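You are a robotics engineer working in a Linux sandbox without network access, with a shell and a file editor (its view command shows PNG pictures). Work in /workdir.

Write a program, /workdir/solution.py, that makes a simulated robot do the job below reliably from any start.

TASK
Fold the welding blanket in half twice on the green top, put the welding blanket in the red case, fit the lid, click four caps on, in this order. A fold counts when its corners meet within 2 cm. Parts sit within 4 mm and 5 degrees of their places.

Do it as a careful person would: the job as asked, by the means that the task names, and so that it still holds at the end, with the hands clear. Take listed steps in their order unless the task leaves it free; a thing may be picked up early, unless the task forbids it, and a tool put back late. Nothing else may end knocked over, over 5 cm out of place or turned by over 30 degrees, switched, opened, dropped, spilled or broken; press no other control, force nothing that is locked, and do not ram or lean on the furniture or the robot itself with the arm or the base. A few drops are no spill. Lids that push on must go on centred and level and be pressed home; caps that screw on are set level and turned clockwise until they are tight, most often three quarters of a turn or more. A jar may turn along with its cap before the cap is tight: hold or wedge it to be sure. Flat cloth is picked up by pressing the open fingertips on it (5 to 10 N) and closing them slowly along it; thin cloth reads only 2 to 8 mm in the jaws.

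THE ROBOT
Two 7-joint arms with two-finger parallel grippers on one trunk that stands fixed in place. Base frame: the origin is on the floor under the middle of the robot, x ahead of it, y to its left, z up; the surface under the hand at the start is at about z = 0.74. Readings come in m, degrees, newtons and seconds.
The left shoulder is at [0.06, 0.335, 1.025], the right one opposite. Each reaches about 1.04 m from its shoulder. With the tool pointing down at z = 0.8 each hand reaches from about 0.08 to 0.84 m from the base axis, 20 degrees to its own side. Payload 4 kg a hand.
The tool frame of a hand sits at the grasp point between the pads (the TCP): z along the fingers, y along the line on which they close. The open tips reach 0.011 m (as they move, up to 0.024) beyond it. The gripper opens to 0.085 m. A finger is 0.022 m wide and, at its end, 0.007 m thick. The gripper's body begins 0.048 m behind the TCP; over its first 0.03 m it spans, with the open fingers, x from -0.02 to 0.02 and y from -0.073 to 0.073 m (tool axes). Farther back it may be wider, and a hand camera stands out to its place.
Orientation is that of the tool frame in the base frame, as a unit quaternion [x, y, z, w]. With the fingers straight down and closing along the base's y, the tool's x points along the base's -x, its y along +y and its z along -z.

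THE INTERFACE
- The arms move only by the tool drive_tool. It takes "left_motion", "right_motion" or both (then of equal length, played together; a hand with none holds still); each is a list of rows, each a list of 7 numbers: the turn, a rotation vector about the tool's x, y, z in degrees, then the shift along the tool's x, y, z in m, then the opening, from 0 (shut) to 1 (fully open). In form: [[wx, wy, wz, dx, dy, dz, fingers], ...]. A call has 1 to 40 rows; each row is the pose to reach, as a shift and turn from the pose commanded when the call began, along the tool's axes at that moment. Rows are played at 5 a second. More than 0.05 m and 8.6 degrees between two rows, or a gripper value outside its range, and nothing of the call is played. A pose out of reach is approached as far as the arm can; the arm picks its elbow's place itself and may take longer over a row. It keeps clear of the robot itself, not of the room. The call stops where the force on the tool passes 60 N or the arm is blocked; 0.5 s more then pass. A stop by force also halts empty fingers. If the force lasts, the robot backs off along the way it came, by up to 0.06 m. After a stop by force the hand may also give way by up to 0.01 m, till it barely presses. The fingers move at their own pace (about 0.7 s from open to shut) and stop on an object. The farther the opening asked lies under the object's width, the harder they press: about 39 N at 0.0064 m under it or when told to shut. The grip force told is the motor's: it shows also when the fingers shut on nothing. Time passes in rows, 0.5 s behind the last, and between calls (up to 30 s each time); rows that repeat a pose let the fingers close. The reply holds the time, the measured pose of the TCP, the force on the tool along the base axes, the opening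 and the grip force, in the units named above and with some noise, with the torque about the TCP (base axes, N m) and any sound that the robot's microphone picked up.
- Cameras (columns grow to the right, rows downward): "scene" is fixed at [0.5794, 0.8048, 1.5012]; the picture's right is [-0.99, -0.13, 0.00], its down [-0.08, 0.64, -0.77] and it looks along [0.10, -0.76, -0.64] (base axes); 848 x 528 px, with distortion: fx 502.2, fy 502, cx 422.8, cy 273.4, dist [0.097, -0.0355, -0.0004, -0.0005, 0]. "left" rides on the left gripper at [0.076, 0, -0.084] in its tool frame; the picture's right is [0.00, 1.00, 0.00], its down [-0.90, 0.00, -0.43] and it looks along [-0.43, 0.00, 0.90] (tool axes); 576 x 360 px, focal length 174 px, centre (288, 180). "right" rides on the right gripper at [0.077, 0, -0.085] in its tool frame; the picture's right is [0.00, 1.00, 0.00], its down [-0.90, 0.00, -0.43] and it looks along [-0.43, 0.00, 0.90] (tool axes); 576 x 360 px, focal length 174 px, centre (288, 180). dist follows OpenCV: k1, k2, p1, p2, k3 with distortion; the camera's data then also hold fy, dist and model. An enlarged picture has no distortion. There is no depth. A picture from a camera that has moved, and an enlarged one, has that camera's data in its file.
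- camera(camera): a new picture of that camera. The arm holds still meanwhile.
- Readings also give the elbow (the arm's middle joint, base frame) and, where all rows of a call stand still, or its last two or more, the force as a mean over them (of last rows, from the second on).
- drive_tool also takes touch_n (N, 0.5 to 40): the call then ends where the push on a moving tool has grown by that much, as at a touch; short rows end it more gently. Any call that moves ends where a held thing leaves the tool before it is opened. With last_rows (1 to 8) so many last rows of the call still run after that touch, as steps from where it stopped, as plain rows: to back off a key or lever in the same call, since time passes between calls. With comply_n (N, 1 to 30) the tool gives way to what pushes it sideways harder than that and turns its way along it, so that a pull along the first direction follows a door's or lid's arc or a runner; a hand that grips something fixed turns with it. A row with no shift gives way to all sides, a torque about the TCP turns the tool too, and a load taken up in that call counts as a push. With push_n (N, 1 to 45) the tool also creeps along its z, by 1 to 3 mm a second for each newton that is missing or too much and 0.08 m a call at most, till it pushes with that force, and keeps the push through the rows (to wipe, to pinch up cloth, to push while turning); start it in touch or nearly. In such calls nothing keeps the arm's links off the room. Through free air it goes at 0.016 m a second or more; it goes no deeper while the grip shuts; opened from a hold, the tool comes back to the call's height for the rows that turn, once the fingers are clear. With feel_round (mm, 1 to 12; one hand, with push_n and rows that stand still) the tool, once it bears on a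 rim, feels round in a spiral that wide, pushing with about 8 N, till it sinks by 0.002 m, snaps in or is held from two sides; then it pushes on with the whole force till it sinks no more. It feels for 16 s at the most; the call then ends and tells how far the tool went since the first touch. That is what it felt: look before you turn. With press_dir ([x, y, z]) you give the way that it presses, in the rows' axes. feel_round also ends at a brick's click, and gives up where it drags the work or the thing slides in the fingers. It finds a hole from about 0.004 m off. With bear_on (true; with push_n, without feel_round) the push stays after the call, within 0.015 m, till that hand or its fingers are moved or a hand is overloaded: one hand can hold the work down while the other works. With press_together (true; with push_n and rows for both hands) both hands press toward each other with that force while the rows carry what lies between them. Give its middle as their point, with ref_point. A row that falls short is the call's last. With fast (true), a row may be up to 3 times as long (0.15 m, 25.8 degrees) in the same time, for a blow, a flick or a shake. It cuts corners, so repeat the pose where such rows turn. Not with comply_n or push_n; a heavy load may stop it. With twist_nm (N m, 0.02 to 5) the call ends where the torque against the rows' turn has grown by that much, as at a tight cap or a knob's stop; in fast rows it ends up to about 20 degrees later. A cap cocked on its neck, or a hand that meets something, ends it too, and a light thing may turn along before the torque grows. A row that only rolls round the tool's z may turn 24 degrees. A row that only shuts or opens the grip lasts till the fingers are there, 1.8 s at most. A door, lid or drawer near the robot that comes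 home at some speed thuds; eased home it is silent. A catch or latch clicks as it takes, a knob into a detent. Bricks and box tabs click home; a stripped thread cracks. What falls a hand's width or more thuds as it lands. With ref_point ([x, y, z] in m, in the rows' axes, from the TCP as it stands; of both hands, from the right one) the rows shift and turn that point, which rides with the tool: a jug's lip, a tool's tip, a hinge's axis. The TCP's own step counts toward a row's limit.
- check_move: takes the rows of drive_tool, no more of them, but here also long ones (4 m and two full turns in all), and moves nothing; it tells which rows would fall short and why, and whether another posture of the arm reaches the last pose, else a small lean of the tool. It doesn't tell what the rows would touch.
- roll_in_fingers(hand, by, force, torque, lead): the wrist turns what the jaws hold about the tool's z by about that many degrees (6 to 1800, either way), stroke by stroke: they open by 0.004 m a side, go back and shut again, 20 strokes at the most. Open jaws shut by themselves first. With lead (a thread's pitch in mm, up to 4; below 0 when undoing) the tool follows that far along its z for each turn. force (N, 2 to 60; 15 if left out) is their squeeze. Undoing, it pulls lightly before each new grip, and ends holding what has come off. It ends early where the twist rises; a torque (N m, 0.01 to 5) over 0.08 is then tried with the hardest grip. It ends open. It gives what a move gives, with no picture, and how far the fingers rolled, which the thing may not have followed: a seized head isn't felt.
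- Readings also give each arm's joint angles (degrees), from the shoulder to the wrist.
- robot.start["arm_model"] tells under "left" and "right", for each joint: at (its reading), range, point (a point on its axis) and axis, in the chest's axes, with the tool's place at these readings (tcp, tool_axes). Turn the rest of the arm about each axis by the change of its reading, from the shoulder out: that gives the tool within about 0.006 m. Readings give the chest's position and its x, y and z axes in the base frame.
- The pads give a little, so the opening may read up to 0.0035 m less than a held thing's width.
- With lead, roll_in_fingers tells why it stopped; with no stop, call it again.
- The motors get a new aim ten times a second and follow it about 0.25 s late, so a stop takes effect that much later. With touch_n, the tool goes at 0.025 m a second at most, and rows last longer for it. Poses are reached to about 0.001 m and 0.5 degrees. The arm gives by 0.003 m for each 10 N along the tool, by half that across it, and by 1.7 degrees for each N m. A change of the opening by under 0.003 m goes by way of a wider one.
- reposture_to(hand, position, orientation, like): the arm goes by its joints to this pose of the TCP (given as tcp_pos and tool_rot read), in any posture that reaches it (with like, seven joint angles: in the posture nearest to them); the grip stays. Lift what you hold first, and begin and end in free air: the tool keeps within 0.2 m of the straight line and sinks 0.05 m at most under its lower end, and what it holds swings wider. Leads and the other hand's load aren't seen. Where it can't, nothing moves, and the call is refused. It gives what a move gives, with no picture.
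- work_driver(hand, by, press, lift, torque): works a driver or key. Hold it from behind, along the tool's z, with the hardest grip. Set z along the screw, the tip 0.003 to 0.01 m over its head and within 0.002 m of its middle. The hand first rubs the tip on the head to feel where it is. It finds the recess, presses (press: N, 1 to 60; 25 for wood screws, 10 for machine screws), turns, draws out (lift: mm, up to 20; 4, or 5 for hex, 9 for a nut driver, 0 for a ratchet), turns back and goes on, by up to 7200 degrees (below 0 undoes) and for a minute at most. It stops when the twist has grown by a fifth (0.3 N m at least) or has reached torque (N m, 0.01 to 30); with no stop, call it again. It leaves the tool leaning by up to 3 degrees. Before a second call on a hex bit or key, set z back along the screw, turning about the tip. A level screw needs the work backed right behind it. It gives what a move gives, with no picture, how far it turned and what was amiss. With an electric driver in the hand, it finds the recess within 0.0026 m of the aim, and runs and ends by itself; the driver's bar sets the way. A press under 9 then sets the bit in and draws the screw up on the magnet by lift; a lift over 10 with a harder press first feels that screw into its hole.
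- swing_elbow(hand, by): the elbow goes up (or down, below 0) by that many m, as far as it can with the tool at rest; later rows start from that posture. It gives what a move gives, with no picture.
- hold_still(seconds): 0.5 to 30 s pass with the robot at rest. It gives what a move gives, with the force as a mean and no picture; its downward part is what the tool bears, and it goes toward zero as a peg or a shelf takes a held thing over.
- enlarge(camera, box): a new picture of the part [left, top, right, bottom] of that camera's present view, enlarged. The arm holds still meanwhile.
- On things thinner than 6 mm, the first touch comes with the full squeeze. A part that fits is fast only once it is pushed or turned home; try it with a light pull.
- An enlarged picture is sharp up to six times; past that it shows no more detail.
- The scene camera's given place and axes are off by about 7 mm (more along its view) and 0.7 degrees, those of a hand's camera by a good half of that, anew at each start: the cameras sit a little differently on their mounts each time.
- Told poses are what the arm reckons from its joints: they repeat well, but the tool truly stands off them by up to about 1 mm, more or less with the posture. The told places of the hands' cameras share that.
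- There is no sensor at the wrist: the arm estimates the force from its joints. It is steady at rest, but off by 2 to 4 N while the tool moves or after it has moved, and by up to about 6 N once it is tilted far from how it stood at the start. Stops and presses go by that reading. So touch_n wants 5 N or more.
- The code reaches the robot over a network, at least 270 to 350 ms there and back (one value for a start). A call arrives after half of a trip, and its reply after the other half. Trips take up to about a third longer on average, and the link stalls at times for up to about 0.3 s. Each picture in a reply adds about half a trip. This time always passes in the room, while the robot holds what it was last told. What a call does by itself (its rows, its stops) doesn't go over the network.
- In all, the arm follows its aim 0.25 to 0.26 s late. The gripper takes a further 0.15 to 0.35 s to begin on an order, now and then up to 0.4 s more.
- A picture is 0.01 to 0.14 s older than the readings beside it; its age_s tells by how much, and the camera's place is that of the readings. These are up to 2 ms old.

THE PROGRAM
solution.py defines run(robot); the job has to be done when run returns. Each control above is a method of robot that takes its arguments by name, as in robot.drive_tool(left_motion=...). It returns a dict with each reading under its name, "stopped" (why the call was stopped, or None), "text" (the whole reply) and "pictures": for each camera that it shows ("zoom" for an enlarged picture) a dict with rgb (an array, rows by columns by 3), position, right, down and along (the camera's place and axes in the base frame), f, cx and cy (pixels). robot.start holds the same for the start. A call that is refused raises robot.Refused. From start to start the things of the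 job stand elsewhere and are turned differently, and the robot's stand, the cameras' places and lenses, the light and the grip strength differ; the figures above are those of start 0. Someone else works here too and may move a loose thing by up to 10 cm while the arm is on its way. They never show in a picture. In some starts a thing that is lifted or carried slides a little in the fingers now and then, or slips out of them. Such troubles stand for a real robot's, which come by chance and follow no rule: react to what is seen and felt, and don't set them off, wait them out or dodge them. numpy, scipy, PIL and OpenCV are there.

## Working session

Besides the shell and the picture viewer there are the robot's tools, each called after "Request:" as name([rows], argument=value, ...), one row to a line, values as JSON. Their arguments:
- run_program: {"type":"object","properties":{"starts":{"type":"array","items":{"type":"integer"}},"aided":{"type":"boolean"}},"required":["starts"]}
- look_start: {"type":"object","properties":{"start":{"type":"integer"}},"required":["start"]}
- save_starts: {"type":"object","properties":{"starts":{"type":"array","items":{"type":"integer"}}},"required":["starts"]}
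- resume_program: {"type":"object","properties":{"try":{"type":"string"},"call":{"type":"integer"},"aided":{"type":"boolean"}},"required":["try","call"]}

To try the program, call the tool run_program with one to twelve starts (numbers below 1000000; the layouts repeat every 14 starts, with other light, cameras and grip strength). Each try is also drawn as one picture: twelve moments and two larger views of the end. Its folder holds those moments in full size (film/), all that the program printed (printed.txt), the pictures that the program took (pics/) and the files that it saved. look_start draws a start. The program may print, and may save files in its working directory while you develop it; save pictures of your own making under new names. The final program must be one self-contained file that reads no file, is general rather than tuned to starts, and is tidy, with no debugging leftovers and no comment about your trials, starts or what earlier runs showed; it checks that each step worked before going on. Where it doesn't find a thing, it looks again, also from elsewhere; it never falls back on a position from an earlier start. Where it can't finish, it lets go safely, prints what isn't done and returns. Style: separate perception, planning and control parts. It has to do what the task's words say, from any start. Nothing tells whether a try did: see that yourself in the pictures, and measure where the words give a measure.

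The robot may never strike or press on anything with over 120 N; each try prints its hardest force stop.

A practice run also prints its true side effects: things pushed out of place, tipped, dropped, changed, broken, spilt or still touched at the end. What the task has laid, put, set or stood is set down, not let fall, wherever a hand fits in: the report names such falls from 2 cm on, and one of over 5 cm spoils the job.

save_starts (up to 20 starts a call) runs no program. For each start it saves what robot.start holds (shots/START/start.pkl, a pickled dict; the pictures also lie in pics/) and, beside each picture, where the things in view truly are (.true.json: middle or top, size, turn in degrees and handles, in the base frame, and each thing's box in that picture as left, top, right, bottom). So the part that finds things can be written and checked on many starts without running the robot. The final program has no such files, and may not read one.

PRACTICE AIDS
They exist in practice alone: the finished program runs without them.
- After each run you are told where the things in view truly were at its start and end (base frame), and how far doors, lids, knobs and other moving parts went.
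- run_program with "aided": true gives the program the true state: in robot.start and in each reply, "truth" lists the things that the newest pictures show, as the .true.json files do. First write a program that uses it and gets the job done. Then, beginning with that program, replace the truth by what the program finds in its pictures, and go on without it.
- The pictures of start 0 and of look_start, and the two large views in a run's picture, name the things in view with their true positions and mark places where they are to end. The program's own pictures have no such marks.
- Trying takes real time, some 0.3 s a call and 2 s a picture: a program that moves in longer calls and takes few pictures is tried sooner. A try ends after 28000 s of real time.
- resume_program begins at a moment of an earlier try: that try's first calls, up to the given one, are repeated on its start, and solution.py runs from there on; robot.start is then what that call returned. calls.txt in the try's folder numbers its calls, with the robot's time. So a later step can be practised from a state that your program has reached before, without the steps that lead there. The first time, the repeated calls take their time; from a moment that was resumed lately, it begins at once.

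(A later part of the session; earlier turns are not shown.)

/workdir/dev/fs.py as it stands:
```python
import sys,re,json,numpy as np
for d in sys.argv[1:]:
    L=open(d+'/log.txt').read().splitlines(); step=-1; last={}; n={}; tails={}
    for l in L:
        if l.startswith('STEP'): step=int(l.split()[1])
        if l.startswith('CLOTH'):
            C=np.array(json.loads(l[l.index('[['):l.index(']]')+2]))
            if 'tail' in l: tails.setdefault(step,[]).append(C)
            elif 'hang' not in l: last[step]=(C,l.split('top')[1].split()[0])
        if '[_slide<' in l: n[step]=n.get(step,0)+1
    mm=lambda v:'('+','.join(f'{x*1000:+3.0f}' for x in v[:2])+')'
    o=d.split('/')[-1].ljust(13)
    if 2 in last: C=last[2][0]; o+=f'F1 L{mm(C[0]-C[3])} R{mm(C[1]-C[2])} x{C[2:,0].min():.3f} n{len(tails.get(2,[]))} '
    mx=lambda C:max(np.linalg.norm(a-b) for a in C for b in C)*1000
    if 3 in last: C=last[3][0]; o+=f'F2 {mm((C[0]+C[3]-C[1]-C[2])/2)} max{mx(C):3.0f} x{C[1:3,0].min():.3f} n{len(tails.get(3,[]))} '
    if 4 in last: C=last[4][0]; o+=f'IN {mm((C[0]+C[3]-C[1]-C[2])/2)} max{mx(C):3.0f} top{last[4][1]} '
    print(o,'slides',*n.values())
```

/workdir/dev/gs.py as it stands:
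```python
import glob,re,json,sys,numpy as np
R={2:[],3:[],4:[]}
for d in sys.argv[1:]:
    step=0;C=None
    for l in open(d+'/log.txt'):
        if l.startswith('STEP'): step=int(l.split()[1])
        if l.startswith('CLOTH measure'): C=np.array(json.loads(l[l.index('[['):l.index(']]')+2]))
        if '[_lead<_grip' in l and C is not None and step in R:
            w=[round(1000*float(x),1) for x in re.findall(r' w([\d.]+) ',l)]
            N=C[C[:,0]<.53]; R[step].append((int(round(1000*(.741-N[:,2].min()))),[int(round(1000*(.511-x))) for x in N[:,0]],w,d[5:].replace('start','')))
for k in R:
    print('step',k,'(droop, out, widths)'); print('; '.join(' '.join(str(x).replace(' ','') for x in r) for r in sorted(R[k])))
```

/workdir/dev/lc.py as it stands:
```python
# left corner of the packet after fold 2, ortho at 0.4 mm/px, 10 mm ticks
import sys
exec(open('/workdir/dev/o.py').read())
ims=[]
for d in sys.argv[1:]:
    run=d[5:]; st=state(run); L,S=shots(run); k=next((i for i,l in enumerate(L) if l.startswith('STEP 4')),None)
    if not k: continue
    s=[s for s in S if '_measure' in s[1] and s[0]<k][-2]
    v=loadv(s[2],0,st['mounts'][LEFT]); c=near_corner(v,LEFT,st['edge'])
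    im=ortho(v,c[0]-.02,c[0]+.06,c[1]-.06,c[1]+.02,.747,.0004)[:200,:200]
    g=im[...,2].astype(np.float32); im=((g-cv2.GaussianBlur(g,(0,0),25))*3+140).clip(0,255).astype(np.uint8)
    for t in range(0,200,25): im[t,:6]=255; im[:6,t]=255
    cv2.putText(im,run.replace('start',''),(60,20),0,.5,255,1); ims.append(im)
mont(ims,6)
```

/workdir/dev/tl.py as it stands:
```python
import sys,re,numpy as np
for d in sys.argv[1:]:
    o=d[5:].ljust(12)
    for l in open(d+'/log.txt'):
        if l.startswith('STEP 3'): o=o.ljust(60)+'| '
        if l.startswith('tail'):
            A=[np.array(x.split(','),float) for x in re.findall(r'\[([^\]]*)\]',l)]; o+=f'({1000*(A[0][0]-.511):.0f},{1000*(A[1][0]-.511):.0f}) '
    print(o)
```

Request:
run_program(starts=[34,54,30,57,59,60,61,63], aided=true)

```text
start 34: the program ran to its end; ended at 380 s after 152 calls; force stops 0; side effects: none; picture: runs/065_start34/film.png
truly, at the start (base frame, m): welding blanket middle [0.774, -0.01, 0.741], its own corners [[0.575, 0.201, 0.741], [0.569, -0.201, 0.741], [0.966, -0.214, 0.741], [0.973, 0.187, 0.741]], 100% lying open; green top top [0.87, 0.0, 0.74], turned -90.0 degrees; blanket case top [0.715, -0.385, 0.744], turned -90.0 degrees; case lid middle [0.767, 0.382, 0.758], turned 8.0 degrees; black cap middle [0.561, 0.417, 0.748], turned 135.0 degrees; black cap middle [0.552, 0.225, 0.748], turned -50.0 degrees; black cap middle [0.58, 0.365, 0.748], turned 39.0 degrees; black cap middle [0.543, 0.318, 0.748], turned -54.0 degrees
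truly, at the end (base frame, m): welding blanket middle [0.713, -0.392, 0.749], its own corners [[0.622, -0.478, 0.75], [0.615, -0.483, 0.745], [0.618, -0.486, 0.746], [0.619, -0.477, 0.749]], 27% lying open; green top top [0.87, 0.0, 0.74], turned -90.0 degrees; blanket case top [0.715, -0.385, 0.744], turned -90.0 degrees; case lid middle [0.767, 0.382, 0.758], turned 8.0 degrees; black cap middle [0.561, 0.417, 0.748], turned 135.0 degrees; black cap middle [0.594, 0.285, 0.748], turned -43.0 degrees; black cap middle [0.58, 0.365, 0.748], turned 39.0 degrees; black cap middle [0.543, 0.318, 0.748], turned -54.0 degrees; red case middle [0.715, -0.385, 0.773], turned -90.0 degrees
The job is done.

start 54: the program ran to its end; ended at 391 s after 158 calls; force stops 0; side effects: none; picture: runs/065_start54/film.png
truly, at the start (base frame, m): welding blanket middle [0.767, -0.128, 0.741], its own corners [[0.558, 0.073, 0.741], [0.571, -0.329, 0.741], [0.969, -0.322, 0.741], [0.956, 0.079, 0.741]], 100% lying open; green top top [0.87, -0.1, 0.74], turned -90.0 degrees; blanket case top [0.715, -0.485, 0.744], turned -90.0 degrees; case lid middle [0.774, 0.3, 0.758], turned -90.0 degrees; black cap middle [0.547, 0.131, 0.748], turned -64.0 degrees; black cap middle [0.671, 0.117, 0.748], turned 170.0 degrees; black cap middle [0.567, 0.279, 0.748], turned -137.0 degrees; black cap middle [0.585, 0.427, 0.748], turned 105.0 degrees
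truly, at the end (base frame, m): welding blanket middle [0.711, -0.491, 0.748], its own corners [[0.621, -0.585, 0.75], [0.616, -0.577, 0.745], [0.619, -0.586, 0.746], [0.614, -0.581, 0.748]], 27% lying open; green top top [0.87, -0.1, 0.74], turned -90.0 degrees; blanket case top [0.715, -0.485, 0.744], turned -90.0 degrees; case lid middle [0.774, 0.3, 0.758], turned -90.0 degrees; black cap middle [0.547, 0.131, 0.748], turned -64.0 degrees; black cap middle [0.571, 0.204, 0.748], turned 176.0 degrees; black cap middle [0.567, 0.279, 0.748], turned -137.0 degrees; black cap middle [0.585, 0.427, 0.748], turned 105.0 degrees; red case middle [0.715, -0.485, 0.773], turned -90.0 degrees
The job is done.

start 30: the program ran to its end; ended at 366 s after 144 calls; force stops 0; side effects: none; picture: runs/065_start30/film.png
truly, at the start (base frame, m): welding blanket middle [0.723, -0.067, 0.741], its own corners [[0.513, 0.132, 0.741], [0.529, -0.269, 0.741], [0.926, -0.259, 0.741], [0.91, 0.141, 0.741]], 100% lying open; green top top [0.87, -0.05, 0.74], turned -90.0 degrees; blanket case top [0.715, -0.435, 0.744], turned -90.0 degrees; case lid middle [0.76, 0.354, 0.758], turned -6.0 degrees; black cap middle [0.563, 0.335, 0.748], turned 173.0 degrees; black cap middle [0.553, 0.262, 0.748], turned 1.0 degrees; black cap middle [0.534, 0.177, 0.748], turned -104.0 degrees; black cap middle [0.559, 0.464, 0.748], turned -56.0 degrees
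truly, at the end (base frame, m): welding blanket middle [0.713, -0.437, 0.748], its own corners [[0.611, -0.509, 0.75], [0.616, -0.514, 0.745], [0.61, -0.513, 0.746], [0.61, -0.509, 0.748]], 26% lying open; green top top [0.87, -0.05, 0.74], turned -90.0 degrees; blanket case top [0.715, -0.435, 0.744], turned -90.0 degrees; case lid middle [0.76, 0.354, 0.758], turned -6.0 degrees; black cap middle [0.563, 0.335, 0.748], turned 173.0 degrees; black cap middle [0.534, 0.177, 0.748], turned -104.0 degrees; black cap middle [0.559, 0.464, 0.748], turned -56.0 degrees; red case middle [0.715, -0.435, 0.773], turned -90.0 degrees
The job is done.

start 57: the program ran to its end; ended at 381 s after 143 calls; force stops 0; side effects: none; picture: runs/065_start57/film.png
truly, at the start (base frame, m): welding blanket middle [0.775, 0.091, 0.741], its own corners [[0.578, 0.303, 0.741], [0.569, -0.099, 0.741], [0.966, -0.114, 0.741], [0.975, 0.287, 0.741]], 100% lying open; green top top [0.87, 0.1, 0.74], turned -90.0 degrees; blanket case top [0.715, -0.285, 0.744], turned -90.0 degrees; case lid middle [0.76, 0.515, 0.758], turned 0.0 degrees; black cap middle [0.538, 0.43, 0.748], turned -79.0 degrees; black cap middle [0.583, 0.421, 0.748], turned 61.0 degrees; black cap middle [0.583, 0.555, 0.748], turned -127.0 degrees; black cap middle [0.547, 0.373, 0.748], turned 109.0 degrees
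truly, at the end (base frame, m): welding blanket middle [0.712, -0.287, 0.748], its own corners [[0.622, -0.384, 0.75], [0.622, -0.376, 0.745], [0.622, -0.385, 0.746], [0.619, -0.385, 0.748]], 26% lying open; green top top [0.87, 0.1, 0.74], turned -90.0 degrees; blanket case top [0.715, -0.285, 0.744], turned -90.0 degrees; case lid middle [0.76, 0.515, 0.758], turned 0.0 degrees; black cap middle [0.538, 0.43, 0.748], turned -79.0 degrees; black cap middle [0.583, 0.421, 0.748], turned 61.0 degrees; black cap middle [0.583, 0.555, 0.748], turned -127.0 degrees; black cap middle [0.547, 0.373, 0.748], turned 109.0 degrees
The job is done.

start 59: the program ran to its end; ended at 352 s after 141 calls; force stops 0; side effects: none; picture: runs/065_start59/film.png
truly, at the start (base frame, m): welding blanket middle [0.76, 0.0, 0.741], its own corners [[0.55, 0.2, 0.741], [0.563, -0.201, 0.741], [0.961, -0.194, 0.741], [0.948, 0.207, 0.741]], 100% lying open; green top top [0.87, 0.0, 0.74], turned -90.0 degrees; blanket case top [0.715, -0.385, 0.744], turned -90.0 degrees; case lid middle [0.761, 0.382, 0.758], turned -86.0 degrees; black cap middle [0.566, 0.231, 0.748], turned 158.0 degrees; black cap middle [0.544, 0.284, 0.748], turned 124.0 degrees; black cap middle [0.531, 0.501, 0.748], turned 142.0 degrees; black cap middle [0.568, 0.396, 0.748], turned -152.0 degrees; red case middle [0.715, -0.385, 0.773], turned -90.0 degrees
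truly, at the end (base frame, m): welding blanket middle [0.715, -0.386, 0.748], its own corners [[0.618, -0.478, 0.751], [0.622, -0.468, 0.745], [0.622, -0.472, 0.746], [0.615, -0.477, 0.748]], 26% lying open; blanket case top [0.715, -0.385, 0.744], turned -90.0 degrees; case lid middle [0.761, 0.382, 0.758], turned -86.0 degrees; black cap middle [0.566, 0.231, 0.748], turned 158.0 degrees; black cap middle [0.544, 0.284, 0.748], turned 124.0 degrees; black cap middle [0.531, 0.501, 0.748], turned 142.0 degrees; black cap middle [0.568, 0.396, 0.748], turned -152.0 degrees; red case middle [0.715, -0.385, 0.773], turned -90.0 degrees
The job is done.

start 60: the program ran to its end; ended at 337 s after 138 calls; force stops 0; side effects: none; picture: runs/065_start60/film.png
truly, at the start (base frame, m): welding blanket middle [0.741, -0.014, 0.741], its own corners [[0.522, 0.175, 0.741], [0.556, -0.225, 0.741], [0.953, -0.197, 0.741], [0.918, 0.202, 0.741]], 100% lying open; green top top [0.87, 0.0, 0.74], turned -90.0 degrees; blanket case top [0.715, -0.385, 0.744], turned -90.0 degrees; case lid middle [0.771, 0.431, 0.758], turned -90.0 degrees; black cap middle [0.571, 0.295, 0.748], turned 29.0 degrees; black cap middle [0.68, 0.226, 0.748], turned 118.0 degrees; black cap middle [0.583, 0.382, 0.748], turned -35.0 degrees; black cap middle [0.738, 0.247, 0.748], turned -61.0 degrees; red case middle [0.715, -0.385, 0.773], turned -90.0 degrees
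truly, at the end (base frame, m): welding blanket middle [0.716, -0.388, 0.749], its own corners [[0.616, -0.465, 0.75], [0.622, -0.478, 0.745], [0.619, -0.48, 0.747], [0.614, -0.464, 0.748]], 26% lying open; green top top [0.87, 0.0, 0.74], turned -90.0 degrees; blanket case top [0.715, -0.385, 0.744], turned -90.0 degrees; case lid middle [0.771, 0.431, 0.758], turned -90.0 degrees; black cap middle [0.571, 0.295, 0.748], turned 29.0 degrees; black cap middle [0.68, 0.226, 0.748], turned 118.0 degrees; black cap middle [0.583, 0.382, 0.748], turned -35.0 degrees; black cap middle [0.738, 0.247, 0.748], turned -61.0 degrees; red case middle [0.715, -0.385, 0.773], turned -90.0 degrees
The job is done.

start 61: the program ran to its end; ended at 359 s after 140 calls; force stops 0; side effects: none; picture: runs/065_start61/film.png
truly, at the start (base frame, m): welding blanket middle [0.757, -0.017, 0.741], its own corners [[0.569, 0.203, 0.741], [0.543, -0.197, 0.741], [0.939, -0.23, 0.741], [0.965, 0.17, 0.741]], 100% lying open; green top top [0.87, 0.0, 0.74], turned -90.0 degrees; blanket case top [0.715, -0.385, 0.744], turned -90.0 degrees; case lid middle [0.757, 0.378, 0.758], turned -174.0 degrees; black cap middle [0.553, 0.28, 0.748], turned 63.0 degrees; black cap middle [0.581, 0.429, 0.748], turned 166.0 degrees; black cap middle [0.579, 0.328, 0.748], turned -141.0 degrees; black cap middle [0.587, 0.487, 0.748], turned 91.0 degrees; red case middle [0.715, -0.385, 0.773], turned -90.0 degrees
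truly, at the end (base frame, m): welding blanket middle [0.713, -0.393, 0.748], its own corners [[0.618, -0.477, 0.75], [0.617, -0.482, 0.745], [0.618, -0.486, 0.746], [0.615, -0.479, 0.748]], 27% lying open; green top top [0.87, 0.0, 0.74], turned -90.0 degrees; blanket case top [0.715, -0.385, 0.744], turned -90.0 degrees; case lid middle [0.757, 0.378, 0.758], turned -174.0 degrees; black cap middle [0.553, 0.28, 0.748], turned 63.0 degrees; black cap middle [0.581, 0.429, 0.748], turned 166.0 degrees; black cap middle [0.579, 0.328, 0.748], turned -141.0 degrees; black cap middle [0.587, 0.487, 0.748], turned 91.0 degrees; red case middle [0.715, -0.385, 0.773], turned -90.0 degrees
The job is done.

start 63: the program ran to its end; ended at 346 s after 139 calls; force stops 0; side effects: none; picture: runs/065_start63/film.png
truly, at the start (base frame, m): welding blanket middle [0.776, 0.008, 0.741], its own corners [[0.571, 0.213, 0.741], [0.576, -0.189, 0.741], [0.974, -0.19, 0.741], [0.969, 0.211, 0.744]], 100% lying open; green top top [0.87, 0.0, 0.74], turned -90.0 degrees; blanket case top [0.715, -0.385, 0.744], turned -90.0 degrees; case lid middle [0.778, 0.442, 0.758], turned 169.0 degrees; black cap middle [0.568, 0.316, 0.748], turned -48.0 degrees; black cap middle [0.572, 0.364, 0.748], turned 37.0 degrees; black cap middle [0.613, 0.228, 0.748], turned -64.0 degrees; black cap middle [0.558, 0.452, 0.748], turned -134.0 degrees
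truly, at the end (base frame, m): welding blanket middle [0.71, -0.388, 0.749], its own corners [[0.617, -0.477, 0.751], [0.614, -0.473, 0.745], [0.615, -0.478, 0.746], [0.611, -0.472, 0.749]], 26% lying open; green top top [0.87, 0.0, 0.74], turned -90.0 degrees; blanket case top [0.715, -0.385, 0.744], turned -90.0 degrees; case lid middle [0.778, 0.442, 0.758], turned 169.0 degrees; black cap middle [0.568, 0.316, 0.748], turned -48.0 degrees; black cap middle [0.572, 0.364, 0.748], turned 37.0 degrees; black cap middle [0.558, 0.452, 0.748], turned -134.0 degrees; red case middle [0.715, -0.385, 0.773], turned -90.0 degrees
The job is done.
```

```bash
cd /workdir; python3 dev/fs.py runs/065_*; python3 dev/gs.py runs/065_*; python3 dev/tl.py runs/065_*; python3 dev/lc.py runs/065_*; for d in runs/065_*; do grep "^Sheet" $d/log.txt | tail -2 | sed -E 's/ +/ /g; s/.*near//; s/far.*//' | tr '\n' '>'; grep "case shift" $d/log.txt; done
```

```text
065_start30  F1 L( +2, -2) R( +1, +3) x0.533 n4 F2 ( -2, +5) max  9 x0.556 n2 IN ( -2, +5) max  9 top0.765  slides 1 1 1
065_start34  F1 L( -1, -2) R( -3, +4) x0.533 n2 F2 ( +2, +8) max 12 x0.556 n2 IN ( +4, +7) max 10 top0.773  slides 1 2 1
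065_start54  F1 L( -2, -2) R( +2, +2) x0.518 n2 F2 ( -2, -3) max 13 x0.550 n2 IN ( -0, -2) max 11 top0.773  slides 1 2 1
065_start57  F1 L( +4, -3) R( +3, +2) x0.519 n3 F2 ( -4, -1) max 11 x0.556 n2 IN ( -1, -4) max 10 top0.771  slides 1 1 1
065_start59  F1 L( +0, -1) R( +1, +2) x0.525 n2 F2 ( -5, -9) max 14 x0.557 n2 IN ( -5, -7) max 12 top0.77  slides 1 1 1
065_start60  F1 L( -2, -2) R( +0, +5) x0.526 n2 F2 ( -6,+10) max 15 x0.559 n2 IN ( -6,+14) max 17 top0.766  slides 1 1 1
065_start61  F1 L( +1, -3) R( -2, +1) x0.510 n2 F2 ( +1, +7) max 11 x0.544 n2 IN ( -1, +6) max 10 top0.769  slides 1 2 1
065_start63  F1 L( -1, -3) R( +2, +2) x0.523 n2 F2 ( -2, +2) max 10 x0.554 n2 IN ( -1, +1) max  8 top0.781  slides 1 1 1
step 2 (droop, out, widths)
11 [20,15] [1.8,1.8] 065_34; 12 [16,15] [2.0,2.0] 065_63; 12 [17,15] [2.0,2.0] 065_30; 12 [18,16] [1.5,1.5] 065_60; 12 [19,16] [2.0,2.0] 065_59; 13 [20,14] [1.7,1.7] 065_61; 14 [20,14] [2.0,2.0] 065_57; 15 [18,16] [2.0,1.5] 065_54
step 3 (droop, out, widths)
6 [15,17] [2.3,2.3] 065_61; 6 [16,17] [2.4,2.4] 065_34; 7 [19,19] [2.2,2.2] 065_60; 8 [20,22] [2.4,2.4] 065_54; 9 [20,21] [2.9,2.9] 065_57; 9 [21,21] [2.3,2.3] 065_59; 9 [21,21] [2.5,2.7] 065_30; 9 [21,22] [2.7,2.7] 065_63
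step 4 (droop, out, widths)
8 [24,16,19,25] [4.1,4.1] 065_59; 8 [26,17,21,26] [4.1,4.1] 065_60; 11 [24,18,20,25] [4.3,4.3] 065_57; 11 [24,20,22,26] [4.0,4.4] 065_54; 11 [25,21,22,26] [5.3,4.5] 065_63; 12 [22,21,22,24] [3.8,3.8] 065_34; 12 [27,20,23,27] [4.5,4.5] 065_30; 14 [24,21,22,25] [4.0,4.0] 065_61
065_start30 (-5,-11) (-13,3) (19,27) (20,27)                | (27,42) (33,43) 
065_start34 (24,29) (26,28)                                 | (29,46) (36,48) 
065_start54 (4,31) (5,30)                                   | (19,36) (26,37) 
065_start57 (1,-13) (22,12) (22,13)                         | (32,42) (37,43) 
065_start59 (13,25) (13,25)                                 | (30,42) (34,40) 
065_start60 (15,32) (15,32)                                 | (27,44) (30,46) 
065_start61 (13,0) (13,0)                                   | (21,32) (25,34) 
065_start63 (12,31) (13,30)                                 | (28,44) (36,42) 
 [0.5314 0.0121] [ 0.5546 -0.184 ] > [0.4925 0.0338] [ 0.4831 -0.1639] >case shift [0. 0.]
 [0.5345 0.0746] [ 0.5567 -0.1201] > [0.4918 0.0828] [ 0.4887 -0.114 ] >case shift [-0.  0.]
 [ 0.5243 -0.0402] [ 0.5456 -0.2289] > [ 0.4911 -0.0206] [ 0.4847 -0.2108] >case shift [0. 0.]
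 [0.5396 0.1655] [ 0.5505 -0.0274] > [0.4864 0.1786] [ 0.4865 -0.0157] >case shift [0. 0.]
 [0.5393 0.0582] [ 0.5505 -0.1385] > [0.4883 0.0833] [ 0.4856 -0.1168] >case shift [0. 0.]
 [0.5307 0.0585] [ 0.558 -0.1391] > [0.4929 0.0837] [ 0.4881 -0.1169] >case shift [0. 0.]
 [0.5242 0.0661] [ 0.544 -0.1295] > [0.494 0.0847] [ 0.4879 -0.116 ] >case shift [0. 0.]
 [0.5318 0.0645] [ 0.5515 -0.1257] > [0.4937 0.0808] [ 0.4873 -0.1111] >case shift [ 0. -0.]
```

View /tmp/m.png

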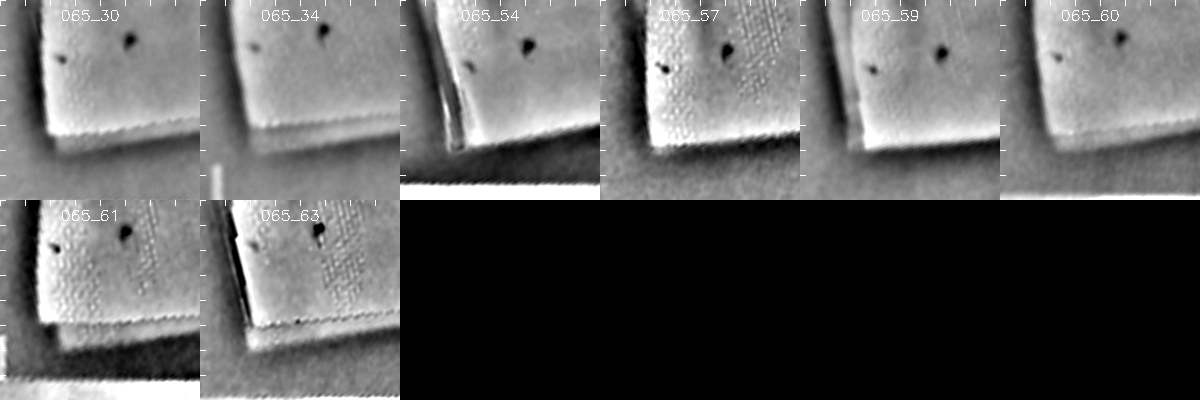

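```bash
cd /workdir && wc -l src/*.py && cat src/c_planning.py
```

```text
  146 src/a_geometry.py
  531 src/b_perception.py
  377 src/c_planning.py
  154 src/d_control.py
  651 src/e_job.py
 1859 total
# ======================================================================================
# Planning
# ======================================================================================

CRUISE_Z = TABLE_Z + 0.13
REST = {hand: Pose(vec(0.45, 0.55 * SIDE[hand], TABLE_Z + 0.24), aim(0, 15), 0.0) for hand in HANDS}
LID_HOVER, CAP_HOVER = 0.06, 0.04
CLOTH_OPENING, LEAVE_OPENING, LID_OPENING, CAP_OPENING = 0.7, 0.33, 0.6, 0.42
CAP_SQUEEZE = 0.0033

# The blanket is slid till its near side stands out over the top's edge, and is gripped there.
# By its layers: the least overhang that gives a hold, the aim, and the most that does not curl under.
OVERHANG = {1: (0.014, 0.023, 0.027), 2: (0.013, 0.021, 0.024), 4: (0.015, 0.025, 0.033)}
# More than this between the shut fingers is a bunch.
THICKEST = {1: 0.007, 2: 0.008, 4: 0.02}
GRIP_OUT, GRIP_IN = 0.0115, 0.025
FOLD_HEADINGS, STOW_HEADINGS = {LEFT: -45, RIGHT: 45}, {LEFT: -53, RIGHT: 38}
# How far beyond and beside its place the held side is let go, since it unrolls as it leaves the fingers.
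FLAT_ALLOWANCE = {LEFT: (0.01, 0.0), RIGHT: (0.0, 0.0)}
STRIP_ALLOWANCE = {LEFT: (-0.001, 0.003), RIGHT: (0.011, 0.003)}
STOW_ALLOWANCE = (0.007, -0.002)

# Ways of the gripped side: how far ahead of a reference, how high, and the hands' downward pitch.
# A fold hangs the blanket in front of the top, draws it back on, and lays the held side on its tail.
BESIDE_WAY = [(0.0, 0.12, 3), (-0.0215, 0.07, 0), (-0.0215, 0.03, 0), (-0.0215, -0.004, 0)]
LIFT_WAY = [(-0.008, 0.05, 15)]
HANG_WAY = [(-0.011, 0.2, 40), (-0.026, 0.4, 50), (-0.041, 0.405, 50), (-0.041, 0.405, 50), (-0.041, 0.29, 45)]
DRAW_WAY = [(0.019, 0.28, 45), (0.119, 0.23, 42), (0.264, 0.19, 33), (0.224, 0.185, 40), (0.187, 0.155, 42)]
LOWER_WAY = [(0.08, 0.095, 35), (0.04, 0.055, 30)]
LAY_WAY = [(0.014, 0.03, 24), (0.0, 0.013, 20)]
SET_DOWN_WAY = [(0.05, 0.28, 35), (0.17, 0.2, 35), (0.17, 0.05, 45)]
HOIST_WAY = [(0.019, 0.12, 25), (0.089, 0.22, 25), (0.119, 0.28, 25)]
OVER_CASE_WAY = [(-0.035, 0.28, 25), (0.065, 0.27, 20)]
INTO_CASE_WAY = {
    LEFT: [(0.07, 0.22, 20), (0.07, 0.19, 20), (0.04, 0.15, 25),
           (-0.015, 0.1, 35), (-0.055, 0.064, 42), (-0.072, 0.062, 42)],
    RIGHT: [(0.074, 0.22, 20), (0.093, 0.19, 22), (0.06, 0.145, 30),
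            (0.0, 0.088, 42), (-0.05, 0.047, 52), (-0.072, 0.042, 52)]}
# The way out of a fold: ahead, outward and up.
LEAVE_WAY = [(-0.038, 0.008, 0.0), (-0.04, 0.03, 0.01), (-0.03, 0.06, 0.135)]

# Fingertips that slide the blanket: where they bear on it, in its own axes, and their heading and lean.
FLAT_CONTACTS = {LEFT: ((-0.08, 0.13), 0, 10), RIGHT: ((-0.08, -0.13), 0, 10)}
STRIP_CONTACTS = {LEFT: ((-0.12, 0.0), -55, 30), RIGHT: ((0.12, 0.0), 30, 30)}
PACKET_CONTACTS = {RIGHT: ((-0.02, 0.0), 0, 3)}


def turning(hand, start, goal, parts):
    """Orientations on the way from one pose to another, rolling the way that the last joint allows."""
    (lean0, heading0), (lean1, heading1) = lean_and_heading(hand, start), lean_and_heading(hand, goal)
    return [Rotation.from_rotvec(lean0 + part * (lean1 - lean0)) * aim(heading0 + part * (heading1 - heading0))
            for part in parts]


def plan_travel(hand, start, goal, height):
    """Up to the height, across and down again."""
    first, last = (at_height(pose.tip, max(pose.tip[2], height)) for pose in (start, goal))
    (lean0, heading0), (lean1, heading1) = lean_and_heading(hand, start), lean_and_heading(hand, goal)
    swing = np.hypot(heading1 - heading0, np.degrees(length(lean1 - lean0)))
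    parts = np.linspace(0, 1, 2 + int(max(length(last - first) / 0.038, swing / 7.5)))
    return [within_reach(hand, Pose(first + part * (last - first), rot, goal.opening if part else None))
            for part, rot in zip(parts, turning(hand, start, goal, parts))] + [goal]


def plan_upright(hand, start, goal):
    """A place in free air, on the hand's own side, at which it can take the goal's orientation."""
    y = SIDE[hand] * max(SIDE[hand] * start.tip[1] + 0.03, SIDE[hand] * goal.tip[1])
    return within_reach(hand, Pose(vec(0.58, y, max(goal.tip[2], TABLE_Z + 0.2)), goal.rot))


def plan_look(hand, target, distance, heading=None, lean=20):
    """A pose from which the hand's camera has the target in the free part of its view."""
    outward = azimuth(hand, target)
    for extra in range(0, 50, 2):
        rot = tilt(outward, lean + extra) * aim(outward if heading is None else heading)
        camera = target - distance * rot.apply([-0.25, 0, 0.97])
        pose = Pose(camera + rot.apply([-0.076, 0, 0.107]), rot, 0.0)
        if reaches(hand, pose):
            break
    return pose


def plan_survey(hand, blanket):
    """Views of the blanket's half on the hand's side, at two heights and three rolls of the wrist."""
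    side = SIDE[hand]
    half, corner = (at_height(blanket + offset, TABLE_Z) for offset in ([-0.04, 0.16 * side], [-0.15, 0.18 * side]))
    views = [(half, 0.34, -120 * side, 15), (corner, 0.19, -100 * side, 5), (half, 0.38, 0, 20),
             (corner, 0.19, 80 * side, 5), (half, 0.34, 75 * side, 15)]
    return [plan_look(hand, *view) for view in views]


def plan_sheet_look(hand, y, edge):
    target = vec(edge + 0.12, y + 0.2 * SIDE[hand], TABLE_Z)
    return plan_look(hand, target, 0.33, -75 * SIDE[hand], 12)


def plan_slide(sheet, contacts, quarter_turn, front):
    """Fingertip paths that square the blanket's leading side to the top's edge, its middle at the
    place in front. With a quarter turn, anticlockwise, its left side becomes the leading one.
    The cloth lags behind a turn, most of all under a single hand, so the hands turn further."""
    left, right = (sheet.far[LEFT], sheet.near[LEFT]) if quarter_turn else (sheet.near[LEFT], sheet.near[RIGHT])
    turn = wrap(90 - bearing(left - right))
    shift = front - spin((left + right) / 2 - sheet.centre, turn) - sheet.centre
    lag = 4.5 if len(contacts) == 1 else 0.6
    sweep = turn + np.clip(turn, -lag, lag)
    paths = {hand: [] for hand in contacts}
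    for part in np.linspace(0, 1, 10):
        centre = sheet.centre + part * shift + [0.035 * quarter_turn * np.sin(np.pi * part), 0]
        for hand, (place, heading, lean) in contacts.items():
            tip = at_height(centre + spin(place, part * sweep - turn), CLOTH_Z)
            paths[hand].append(Pose(tip, aim(heading, lean, (0.5 - part) * sweep), 0.0))
    return paths


def edge_pose(hand, heading, place, height, pitch):
    """The hand at the blanket's side with one finger above the other. It is pitched less where
    the arm would not reach, and turned further inward where the elbow would not bend so far."""
    for _ in range(70):
        pose = Pose(at_height(place, CLOTH_Z + height), about("y", pitch) * aim(heading, 70, 90 * SIDE[hand]))
        if arm_span(hand, pose) < LEAST_SPAN:
            heading -= SIDE[hand]
        elif not reaches(hand, pose, 0.007):
            pitch -= 1
        else:
            break
    return pose


def plan_way(hand, heading, reference, way):
    return [edge_pose(hand, heading, reference + [ahead, 0], height, pitch) for ahead, height, pitch in way]


def plan_edge_approach(hand, heading, place):
    """Down in front of the top's edge beside the blanket, then along the edge onto its corner."""
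    beside = plan_way(hand, heading, place + [0, 0.06 * SIDE[hand]], BESIDE_WAY)
    return [*beside, edge_pose(hand, heading, place - [GRIP_OUT, 0], -0.004, 0)]


def plan_landing(tail, offsets, sheet):
    """Where the fingertips end so that the held corners come down on the tail's. The hands keep
    their distance; a strip has its corners on the right, so there that side alone sets the y."""
    ahead = {hand: tail[hand][0] + offsets[hand][0] for hand in HANDS}
    guides = HANDS if sheet.size[1] > 0.75 * BLANKET_SIDE else [RIGHT]
    aside = np.mean([tail[hand][1] - sheet.near[hand][1] for hand in guides])
    return {hand: vec(ahead[hand], sheet.near[hand][1] + offsets[hand][1] + aside) for hand in HANDS}


def plan_stowing(grips, case):
    """Each hand's reference for its way into the case, with a little slack in the held side."""
    middle = (grips[LEFT] + grips[RIGHT]) / 2
    return {hand: case.centre + STOW_ALLOWANCE + grips[hand] - middle - [0, 0.003 * SIDE[hand]] for hand in HANDS}


def jaws_at(pose, opening):
    """The pose at an opening, shifted so that the lower finger stays clear of the top's edge."""
    across = pose.rot.apply([0, 1, 0])
    return Pose(pose.tip + at_height(across, 0) * np.sign(across[2]) * opening * FULL_OPENING / 2, pose.rot, opening)


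def backed(pose, distance):
    """The pose drawn back along the fingers."""
    return shifted(pose, pose.rot.apply([0, 0, -distance]))


def plate_rim(plate):
    """Points round the plate's outline."""
    steps = np.linspace(-1, 1, 9)
    quarter = [*((PLATE_HALF, PLATE_HALF * step) for step in steps),
               *((PLATE_HALF * step, PLATE_HALF) for step in steps),
               *((0.078 * step, EAR_REACH) for step in steps)]
    return plate.centre + spin(np.vstack([quarter, np.negative(quarter)]), plate.yaw)


def handle_pose(lid, end, lean):
    """The hand on the handle, its pads over the lid's middle, leaning along the handle."""
    grip = at_height(lid.centre, lid.z) + lid.tilt.apply(0.024 * UP)
    return backed(Pose(grip, lid.tilt * aim(lid.yaw + end, lean)), -0.016)


def plan_lid_carry(hand, lid, goal, level):
    """The hand's poses at the handle where the lid lies and at the goal, or None. Unless it has to
    be level from the start, the hand may lean across the handle to reach it."""
    plans = []
    for lean in (0, 12, -12, 24, -24):
        for end in (0, 180):
            take, put = (handle_pose(plate, end, lean) for plate in (lid, goal))
            roll = max(wrist_roll(hand, plate.centre, plate.yaw + end) for plate in (lid, goal))
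            if roll > 145 or not reaches(hand, raised(put, 0.04)):
                continue
            if reaches(hand, raised(take, 0.04)):
                plans.append((abs(lean) + roll / 20, take, put))
            elif not level:
                leaned = take._replace(rot=within_reach(hand, raised(take, 0.04)).rot)
                across = angle_between(take.rot, leaned.rot)
                plans.append((abs(lean) + roll / 20 + 6 * across, leaned, put))
    return min(plans, key=lambda plan: plan[0])[1:] if plans else None


def plan_lid_handover(hand, lid, seat, caps, edge):
    """A free place to which this hand can bring the lid, and from which the right hand can fit it."""
    places = [Plate(vec(edge + x, y), seat.yaw + turn, TABLE_Z + PLATE_THICKNESS)
              for turn in (0, 30, -30, 60, -60, 90, -90) for y in sorted(np.arange(-0.12, 0.13, 0.02), key=abs)
              for x in (0.155, 0.19)]
    for place in places:
        free = plate_distance(place, np.vstack([plate_rim(seat), *(cap.place for cap in caps)])).min() > 0.03
        if free and plan_lid_carry(RIGHT, place, seat, True) and plan_lid_carry(hand, lid, place, False):
            return place
    return None


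def corrected(pose, held, goal):
    """The hand's pose that brings a held plate, level, to the goal."""
    turn = about("z", wrap(goal.yaw - held.yaw, 180)) * held.tilt.inv()
    return Pose(at_height(goal.centre, goal.z) + turn.apply(pose.tip - at_height(held.centre, held.z)), turn * pose.rot)


def cap_pose(place, z, heading, lean):
    """The hand round a cap that rests at height z, its lowest edge just clear of that surface."""
    rise = 0.003 + 0.011 * abs(np.sin(np.radians(lean)))
    return backed(Pose(at_height(place, z + 0.011), aim(heading, lean)), (rise - 0.011) / np.cos(np.radians(lean)))


def hand_points(pose):
    """Points on the fingers, opened for a cap, on the gripper's body and on its camera."""
    half = CAP_OPENING * FULL_OPENING / 2
    flank = [(0.011, half, 0), (0.011, half + 0.008, 0), (0.012, half + 0.009, -0.015), (0.013, half + 0.011, -0.03),
             (0.019, half + 0.034, -0.05), (0.02, 0.07, -0.075), (0.02, 0, -0.07), (0.04, 0.03, -0.1)]
    points = [np.multiply(point, (x, y, 1)) for point in flank for x in (-1, 0, 1) for y in (-1, 1)]
    return pose.tip + pose.rot.apply([*points, (0.095, 0, -0.1)])


def clearance(points, caps, plates):
    """How near the points come to the caps, or to the plates with their ears and handle."""
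    flat, z = points[:, :2], points[:, 2]
    solids = [(length(flat - cap.place) - CAP_RADIUS, z - cap.z - 2 * CAP_RADIUS) for cap in caps]
    for plate in plates:
        local = np.abs(spin(flat - plate.centre, -plate.yaw))
        solids += [(box_distance(local, PLATE_HALF), z - plate.z),
                   (box_distance(local - STUDS[0], EAR_HALF - 0.002), np.abs(z - plate.z) - CAP_HEIGHT),
                   (box_distance(local, HANDLE_HALVES), z - plate.z - HANDLE_HEIGHT)]
    return min(np.maximum(*solid).min() for solid in solids)


def plan_close_look(hand, cap, lean, caps, plates):
    """The nearest view of the cap at which the hand stays well clear of everything."""
    for distance in np.arange(0.19, 0.4, 0.015):
        pose = plan_look(hand, at_height(cap.place, cap.z), distance, lean=lean)
        if pose.tip[2] > TABLE_Z + 0.04 and clearance(hand_points(pose), caps, plates) > 0.02:
            break
    return pose._replace(opening=CAP_OPENING)


def plan_cap_grip(hand, cap, lean, caps, plates, headings=None):
    """The hand's pose at the cap with the most room for the fingers, or None. One in a tight place
    is taken with the front of the pads."""
    others = others_than(cap, caps)
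    if headings is None:
        headings = azimuth(hand, cap.place) + np.array(sorted(range(-120, 121, 10), key=abs))
    for short in (0, 0.006):
        poses = [cap_pose(cap.place - spin([np.copysign(short, lean), 0], heading), cap.z, heading, lean)
                 for heading in headings if wrist_roll(hand, cap.place, heading) < 150]
        rooms = [(clearance(hand_points(pose), others, plates), pose)
                 for pose in poses if reaches(hand, raised(pose, 0.04))]
        for least in (0.012, 0.006, 0.002):
            for room, pose in rooms:
                if room > least:
                    return pose
    return None


def plan_cap_approach(hand, start, grip, case):
    """The pose from which the hand feels its way down to a cap, and the height at which it crosses there."""
    if plate_distance(case, grip.tip[:2]) < 0.08:
        return within_reach(hand, backed(raised(grip, 0.06), 0.02)), CRUISE_Z
    return backed(raised(grip, 0.01), 0.02), 0 if length(start.tip - grip.tip) < 0.15 else CRUISE_Z


def heading_of(pose):
    return bearing(pose.rot.apply([1, 0, 0]))


def gripped_width(pose, cap):
    return CAP_HEIGHT if abs(pose.rot.apply([0, 1, 0]) @ cap.mouth) > 0.7 else 2 * CAP_RADIUS


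def carried(pose, cap, spot, turn):
    """The pose of the hand that has the cap, turned by an angle and setting it on the top at the spot."""
    turn = about("z", turn)
    return Pose(at_height(spot, TABLE_Z) + turn.apply(pose.tip - at_height(cap.place, cap.z)), turn * pose.rot)


def plan_cap_move(cap, spot, caps, plates):
    """A hand with its poses at the cap and at the spot, or None. A lying cap is taken across its
    round side or by its ends, and is laid so that it can be tipped there."""
    others = others_than(cap, caps)
    for lean in (12, 24, 0, -12, -24, 36, -36, 48, 56):
        for hand in sorted(HANDS, key=lambda hand: -SIDE[hand] * cap.place[1]):
            for angle in [None] if cap.mouth[2] else (0, 180, 90, -90):
                headings = None if angle is None else [bearing(cap.mouth) + angle]
                grip = plan_cap_grip(hand, cap, lean, caps, plates, headings)
                if not grip:
                    continue
                axis = turning_heading(spot) + (angle or 0)
                for heading in [azimuth(hand, spot)] if angle is None else (axis, axis + 180):
                    put = carried(grip, cap, spot, heading - heading_of(grip))
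                    if (reaches(hand, raised(put, 0.03)) and wrist_roll(hand, spot, heading) < 150
                            and clearance(hand_points(put), others, plates) > 0.004):
                        return hand, grip, put
    return None


def nearer_hand(place):
    return LEFT if place[1] > 0 else RIGHT


def turning_heading(place):
    """The heading at which the nearer hand can lean far both ways."""
    hand = nearer_hand(place)
    return azimuth(hand, place) + 90 * SIDE[hand]


def plan_quarter_turn(cap, caps, plates, edge):
    """A hand with its poses before and after it tips a toppled cap a quarter turn toward upright.
    None where it cannot, or where the cap might roll off the top."""
    hand, heading, leans = nearer_hand(cap.place), turning_heading(cap.place), (60, -30)
    if not cap.mouth[2]:
        heading += wrap(bearing(cap.mouth) - heading, 180)
        leans = leans if cap.mouth[:2] @ spin([1, 0], heading) > 0 else leans[::-1]
    before, after = (aim(heading, lean) for lean in leans)
    turn = after * before.inv()
    turned = cap._replace(mouth=turn.apply(cap.mouth).round(6))
    take = Pose(at_height(cap.place, cap.z + (0.012 if leans[0] > 0 else 0.009)), before)
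    put = Pose(cap_middle(turned) + turn.apply(take.tip - cap_middle(cap)), after)
    put = raised(put, max(0, cap.z + 0.001 - hand_points(put)[:12, 2].min()))
    others = others_than(cap, caps)
    possible = all(reaches(hand, raised(pose, 0.035)) and clearance(hand_points(pose), others, plates) > 0.02
                   for pose in (take, put))
    askew = abs(heading - turning_heading(cap.place))
    return (hand, take, put) if possible and askew < 25 and cap.place[0] > edge + 0.09 else None


def can_tip_at(spot, caps, plates, edge):
    """Whether a cap that lies about at the spot, a little askew, can be tipped there."""
    mouths = {side: at_height(spin([1, 0], turning_heading(spot) + 6 * side), 0) for side in (1, -1)}
    return all(plan_quarter_turn(Cap(spot + [0.004, 0.004 * side], TABLE_Z, mouth), caps, plates, edge)
               for side, mouth in mouths.items())


def lean_for(hand, places, z):
    """The least lean with which the hand can set a cap at all the places."""
    for lean in range(0, 40, 2):
        poses = [raised(cap_pose(place, z, azimuth(hand, place), lean), CAP_HOVER) for place in places]
        if all(reaches(hand, pose, 0.016) for pose in poses):
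            break
    return lean


def free_spots(wanted, room, caps, plates, edge):
    """Places for a cap with so much room round it; those near the wanted one and well off the edge first."""
    spots = [vec(edge + x, wanted[1] + y) for x in np.arange(0.06, 0.21, 0.02) for y in np.arange(-0.26, 0.27, 0.02)]
    spots.sort(key=lambda spot: length(spot - wanted) + 3 * max(0, edge + 0.14 - spot[0]))
    return (spot for spot in spots if clearance(at_height(spot, TABLE_Z)[None], caps, plates) > room)


def plan_cap_route(hand, start, goal, plates, edge):
    """A way for a held cap that keeps over the top, off its edge, and as high as what it passes asks."""
    path = []
    parts = np.linspace(0, 1, 2 + int(length(goal.tip - start.tip) / 0.02))
    for part, rot in zip(parts, turning(hand, start, goal, parts)):
        place = start.tip[:2] + part * (goal.tip - start.tip)[:2]
        from_ends = min(length(place - pose.tip[:2]) for pose in (start, goal))
        place[0] += np.clip(edge + 0.14 - place[0], 0, from_ends)
        tops = [plate.z + CAP_HOVER for plate in plates if plate_distance(plate, place) < 0.055]
        path.append(within_reach(hand, Pose(at_height(place, max([TABLE_Z + 0.03, *tops]) + 0.006), rot)))
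    return [with_height(start, max(start.tip[2], path[0].tip[2])), *path[1:], goal]
```

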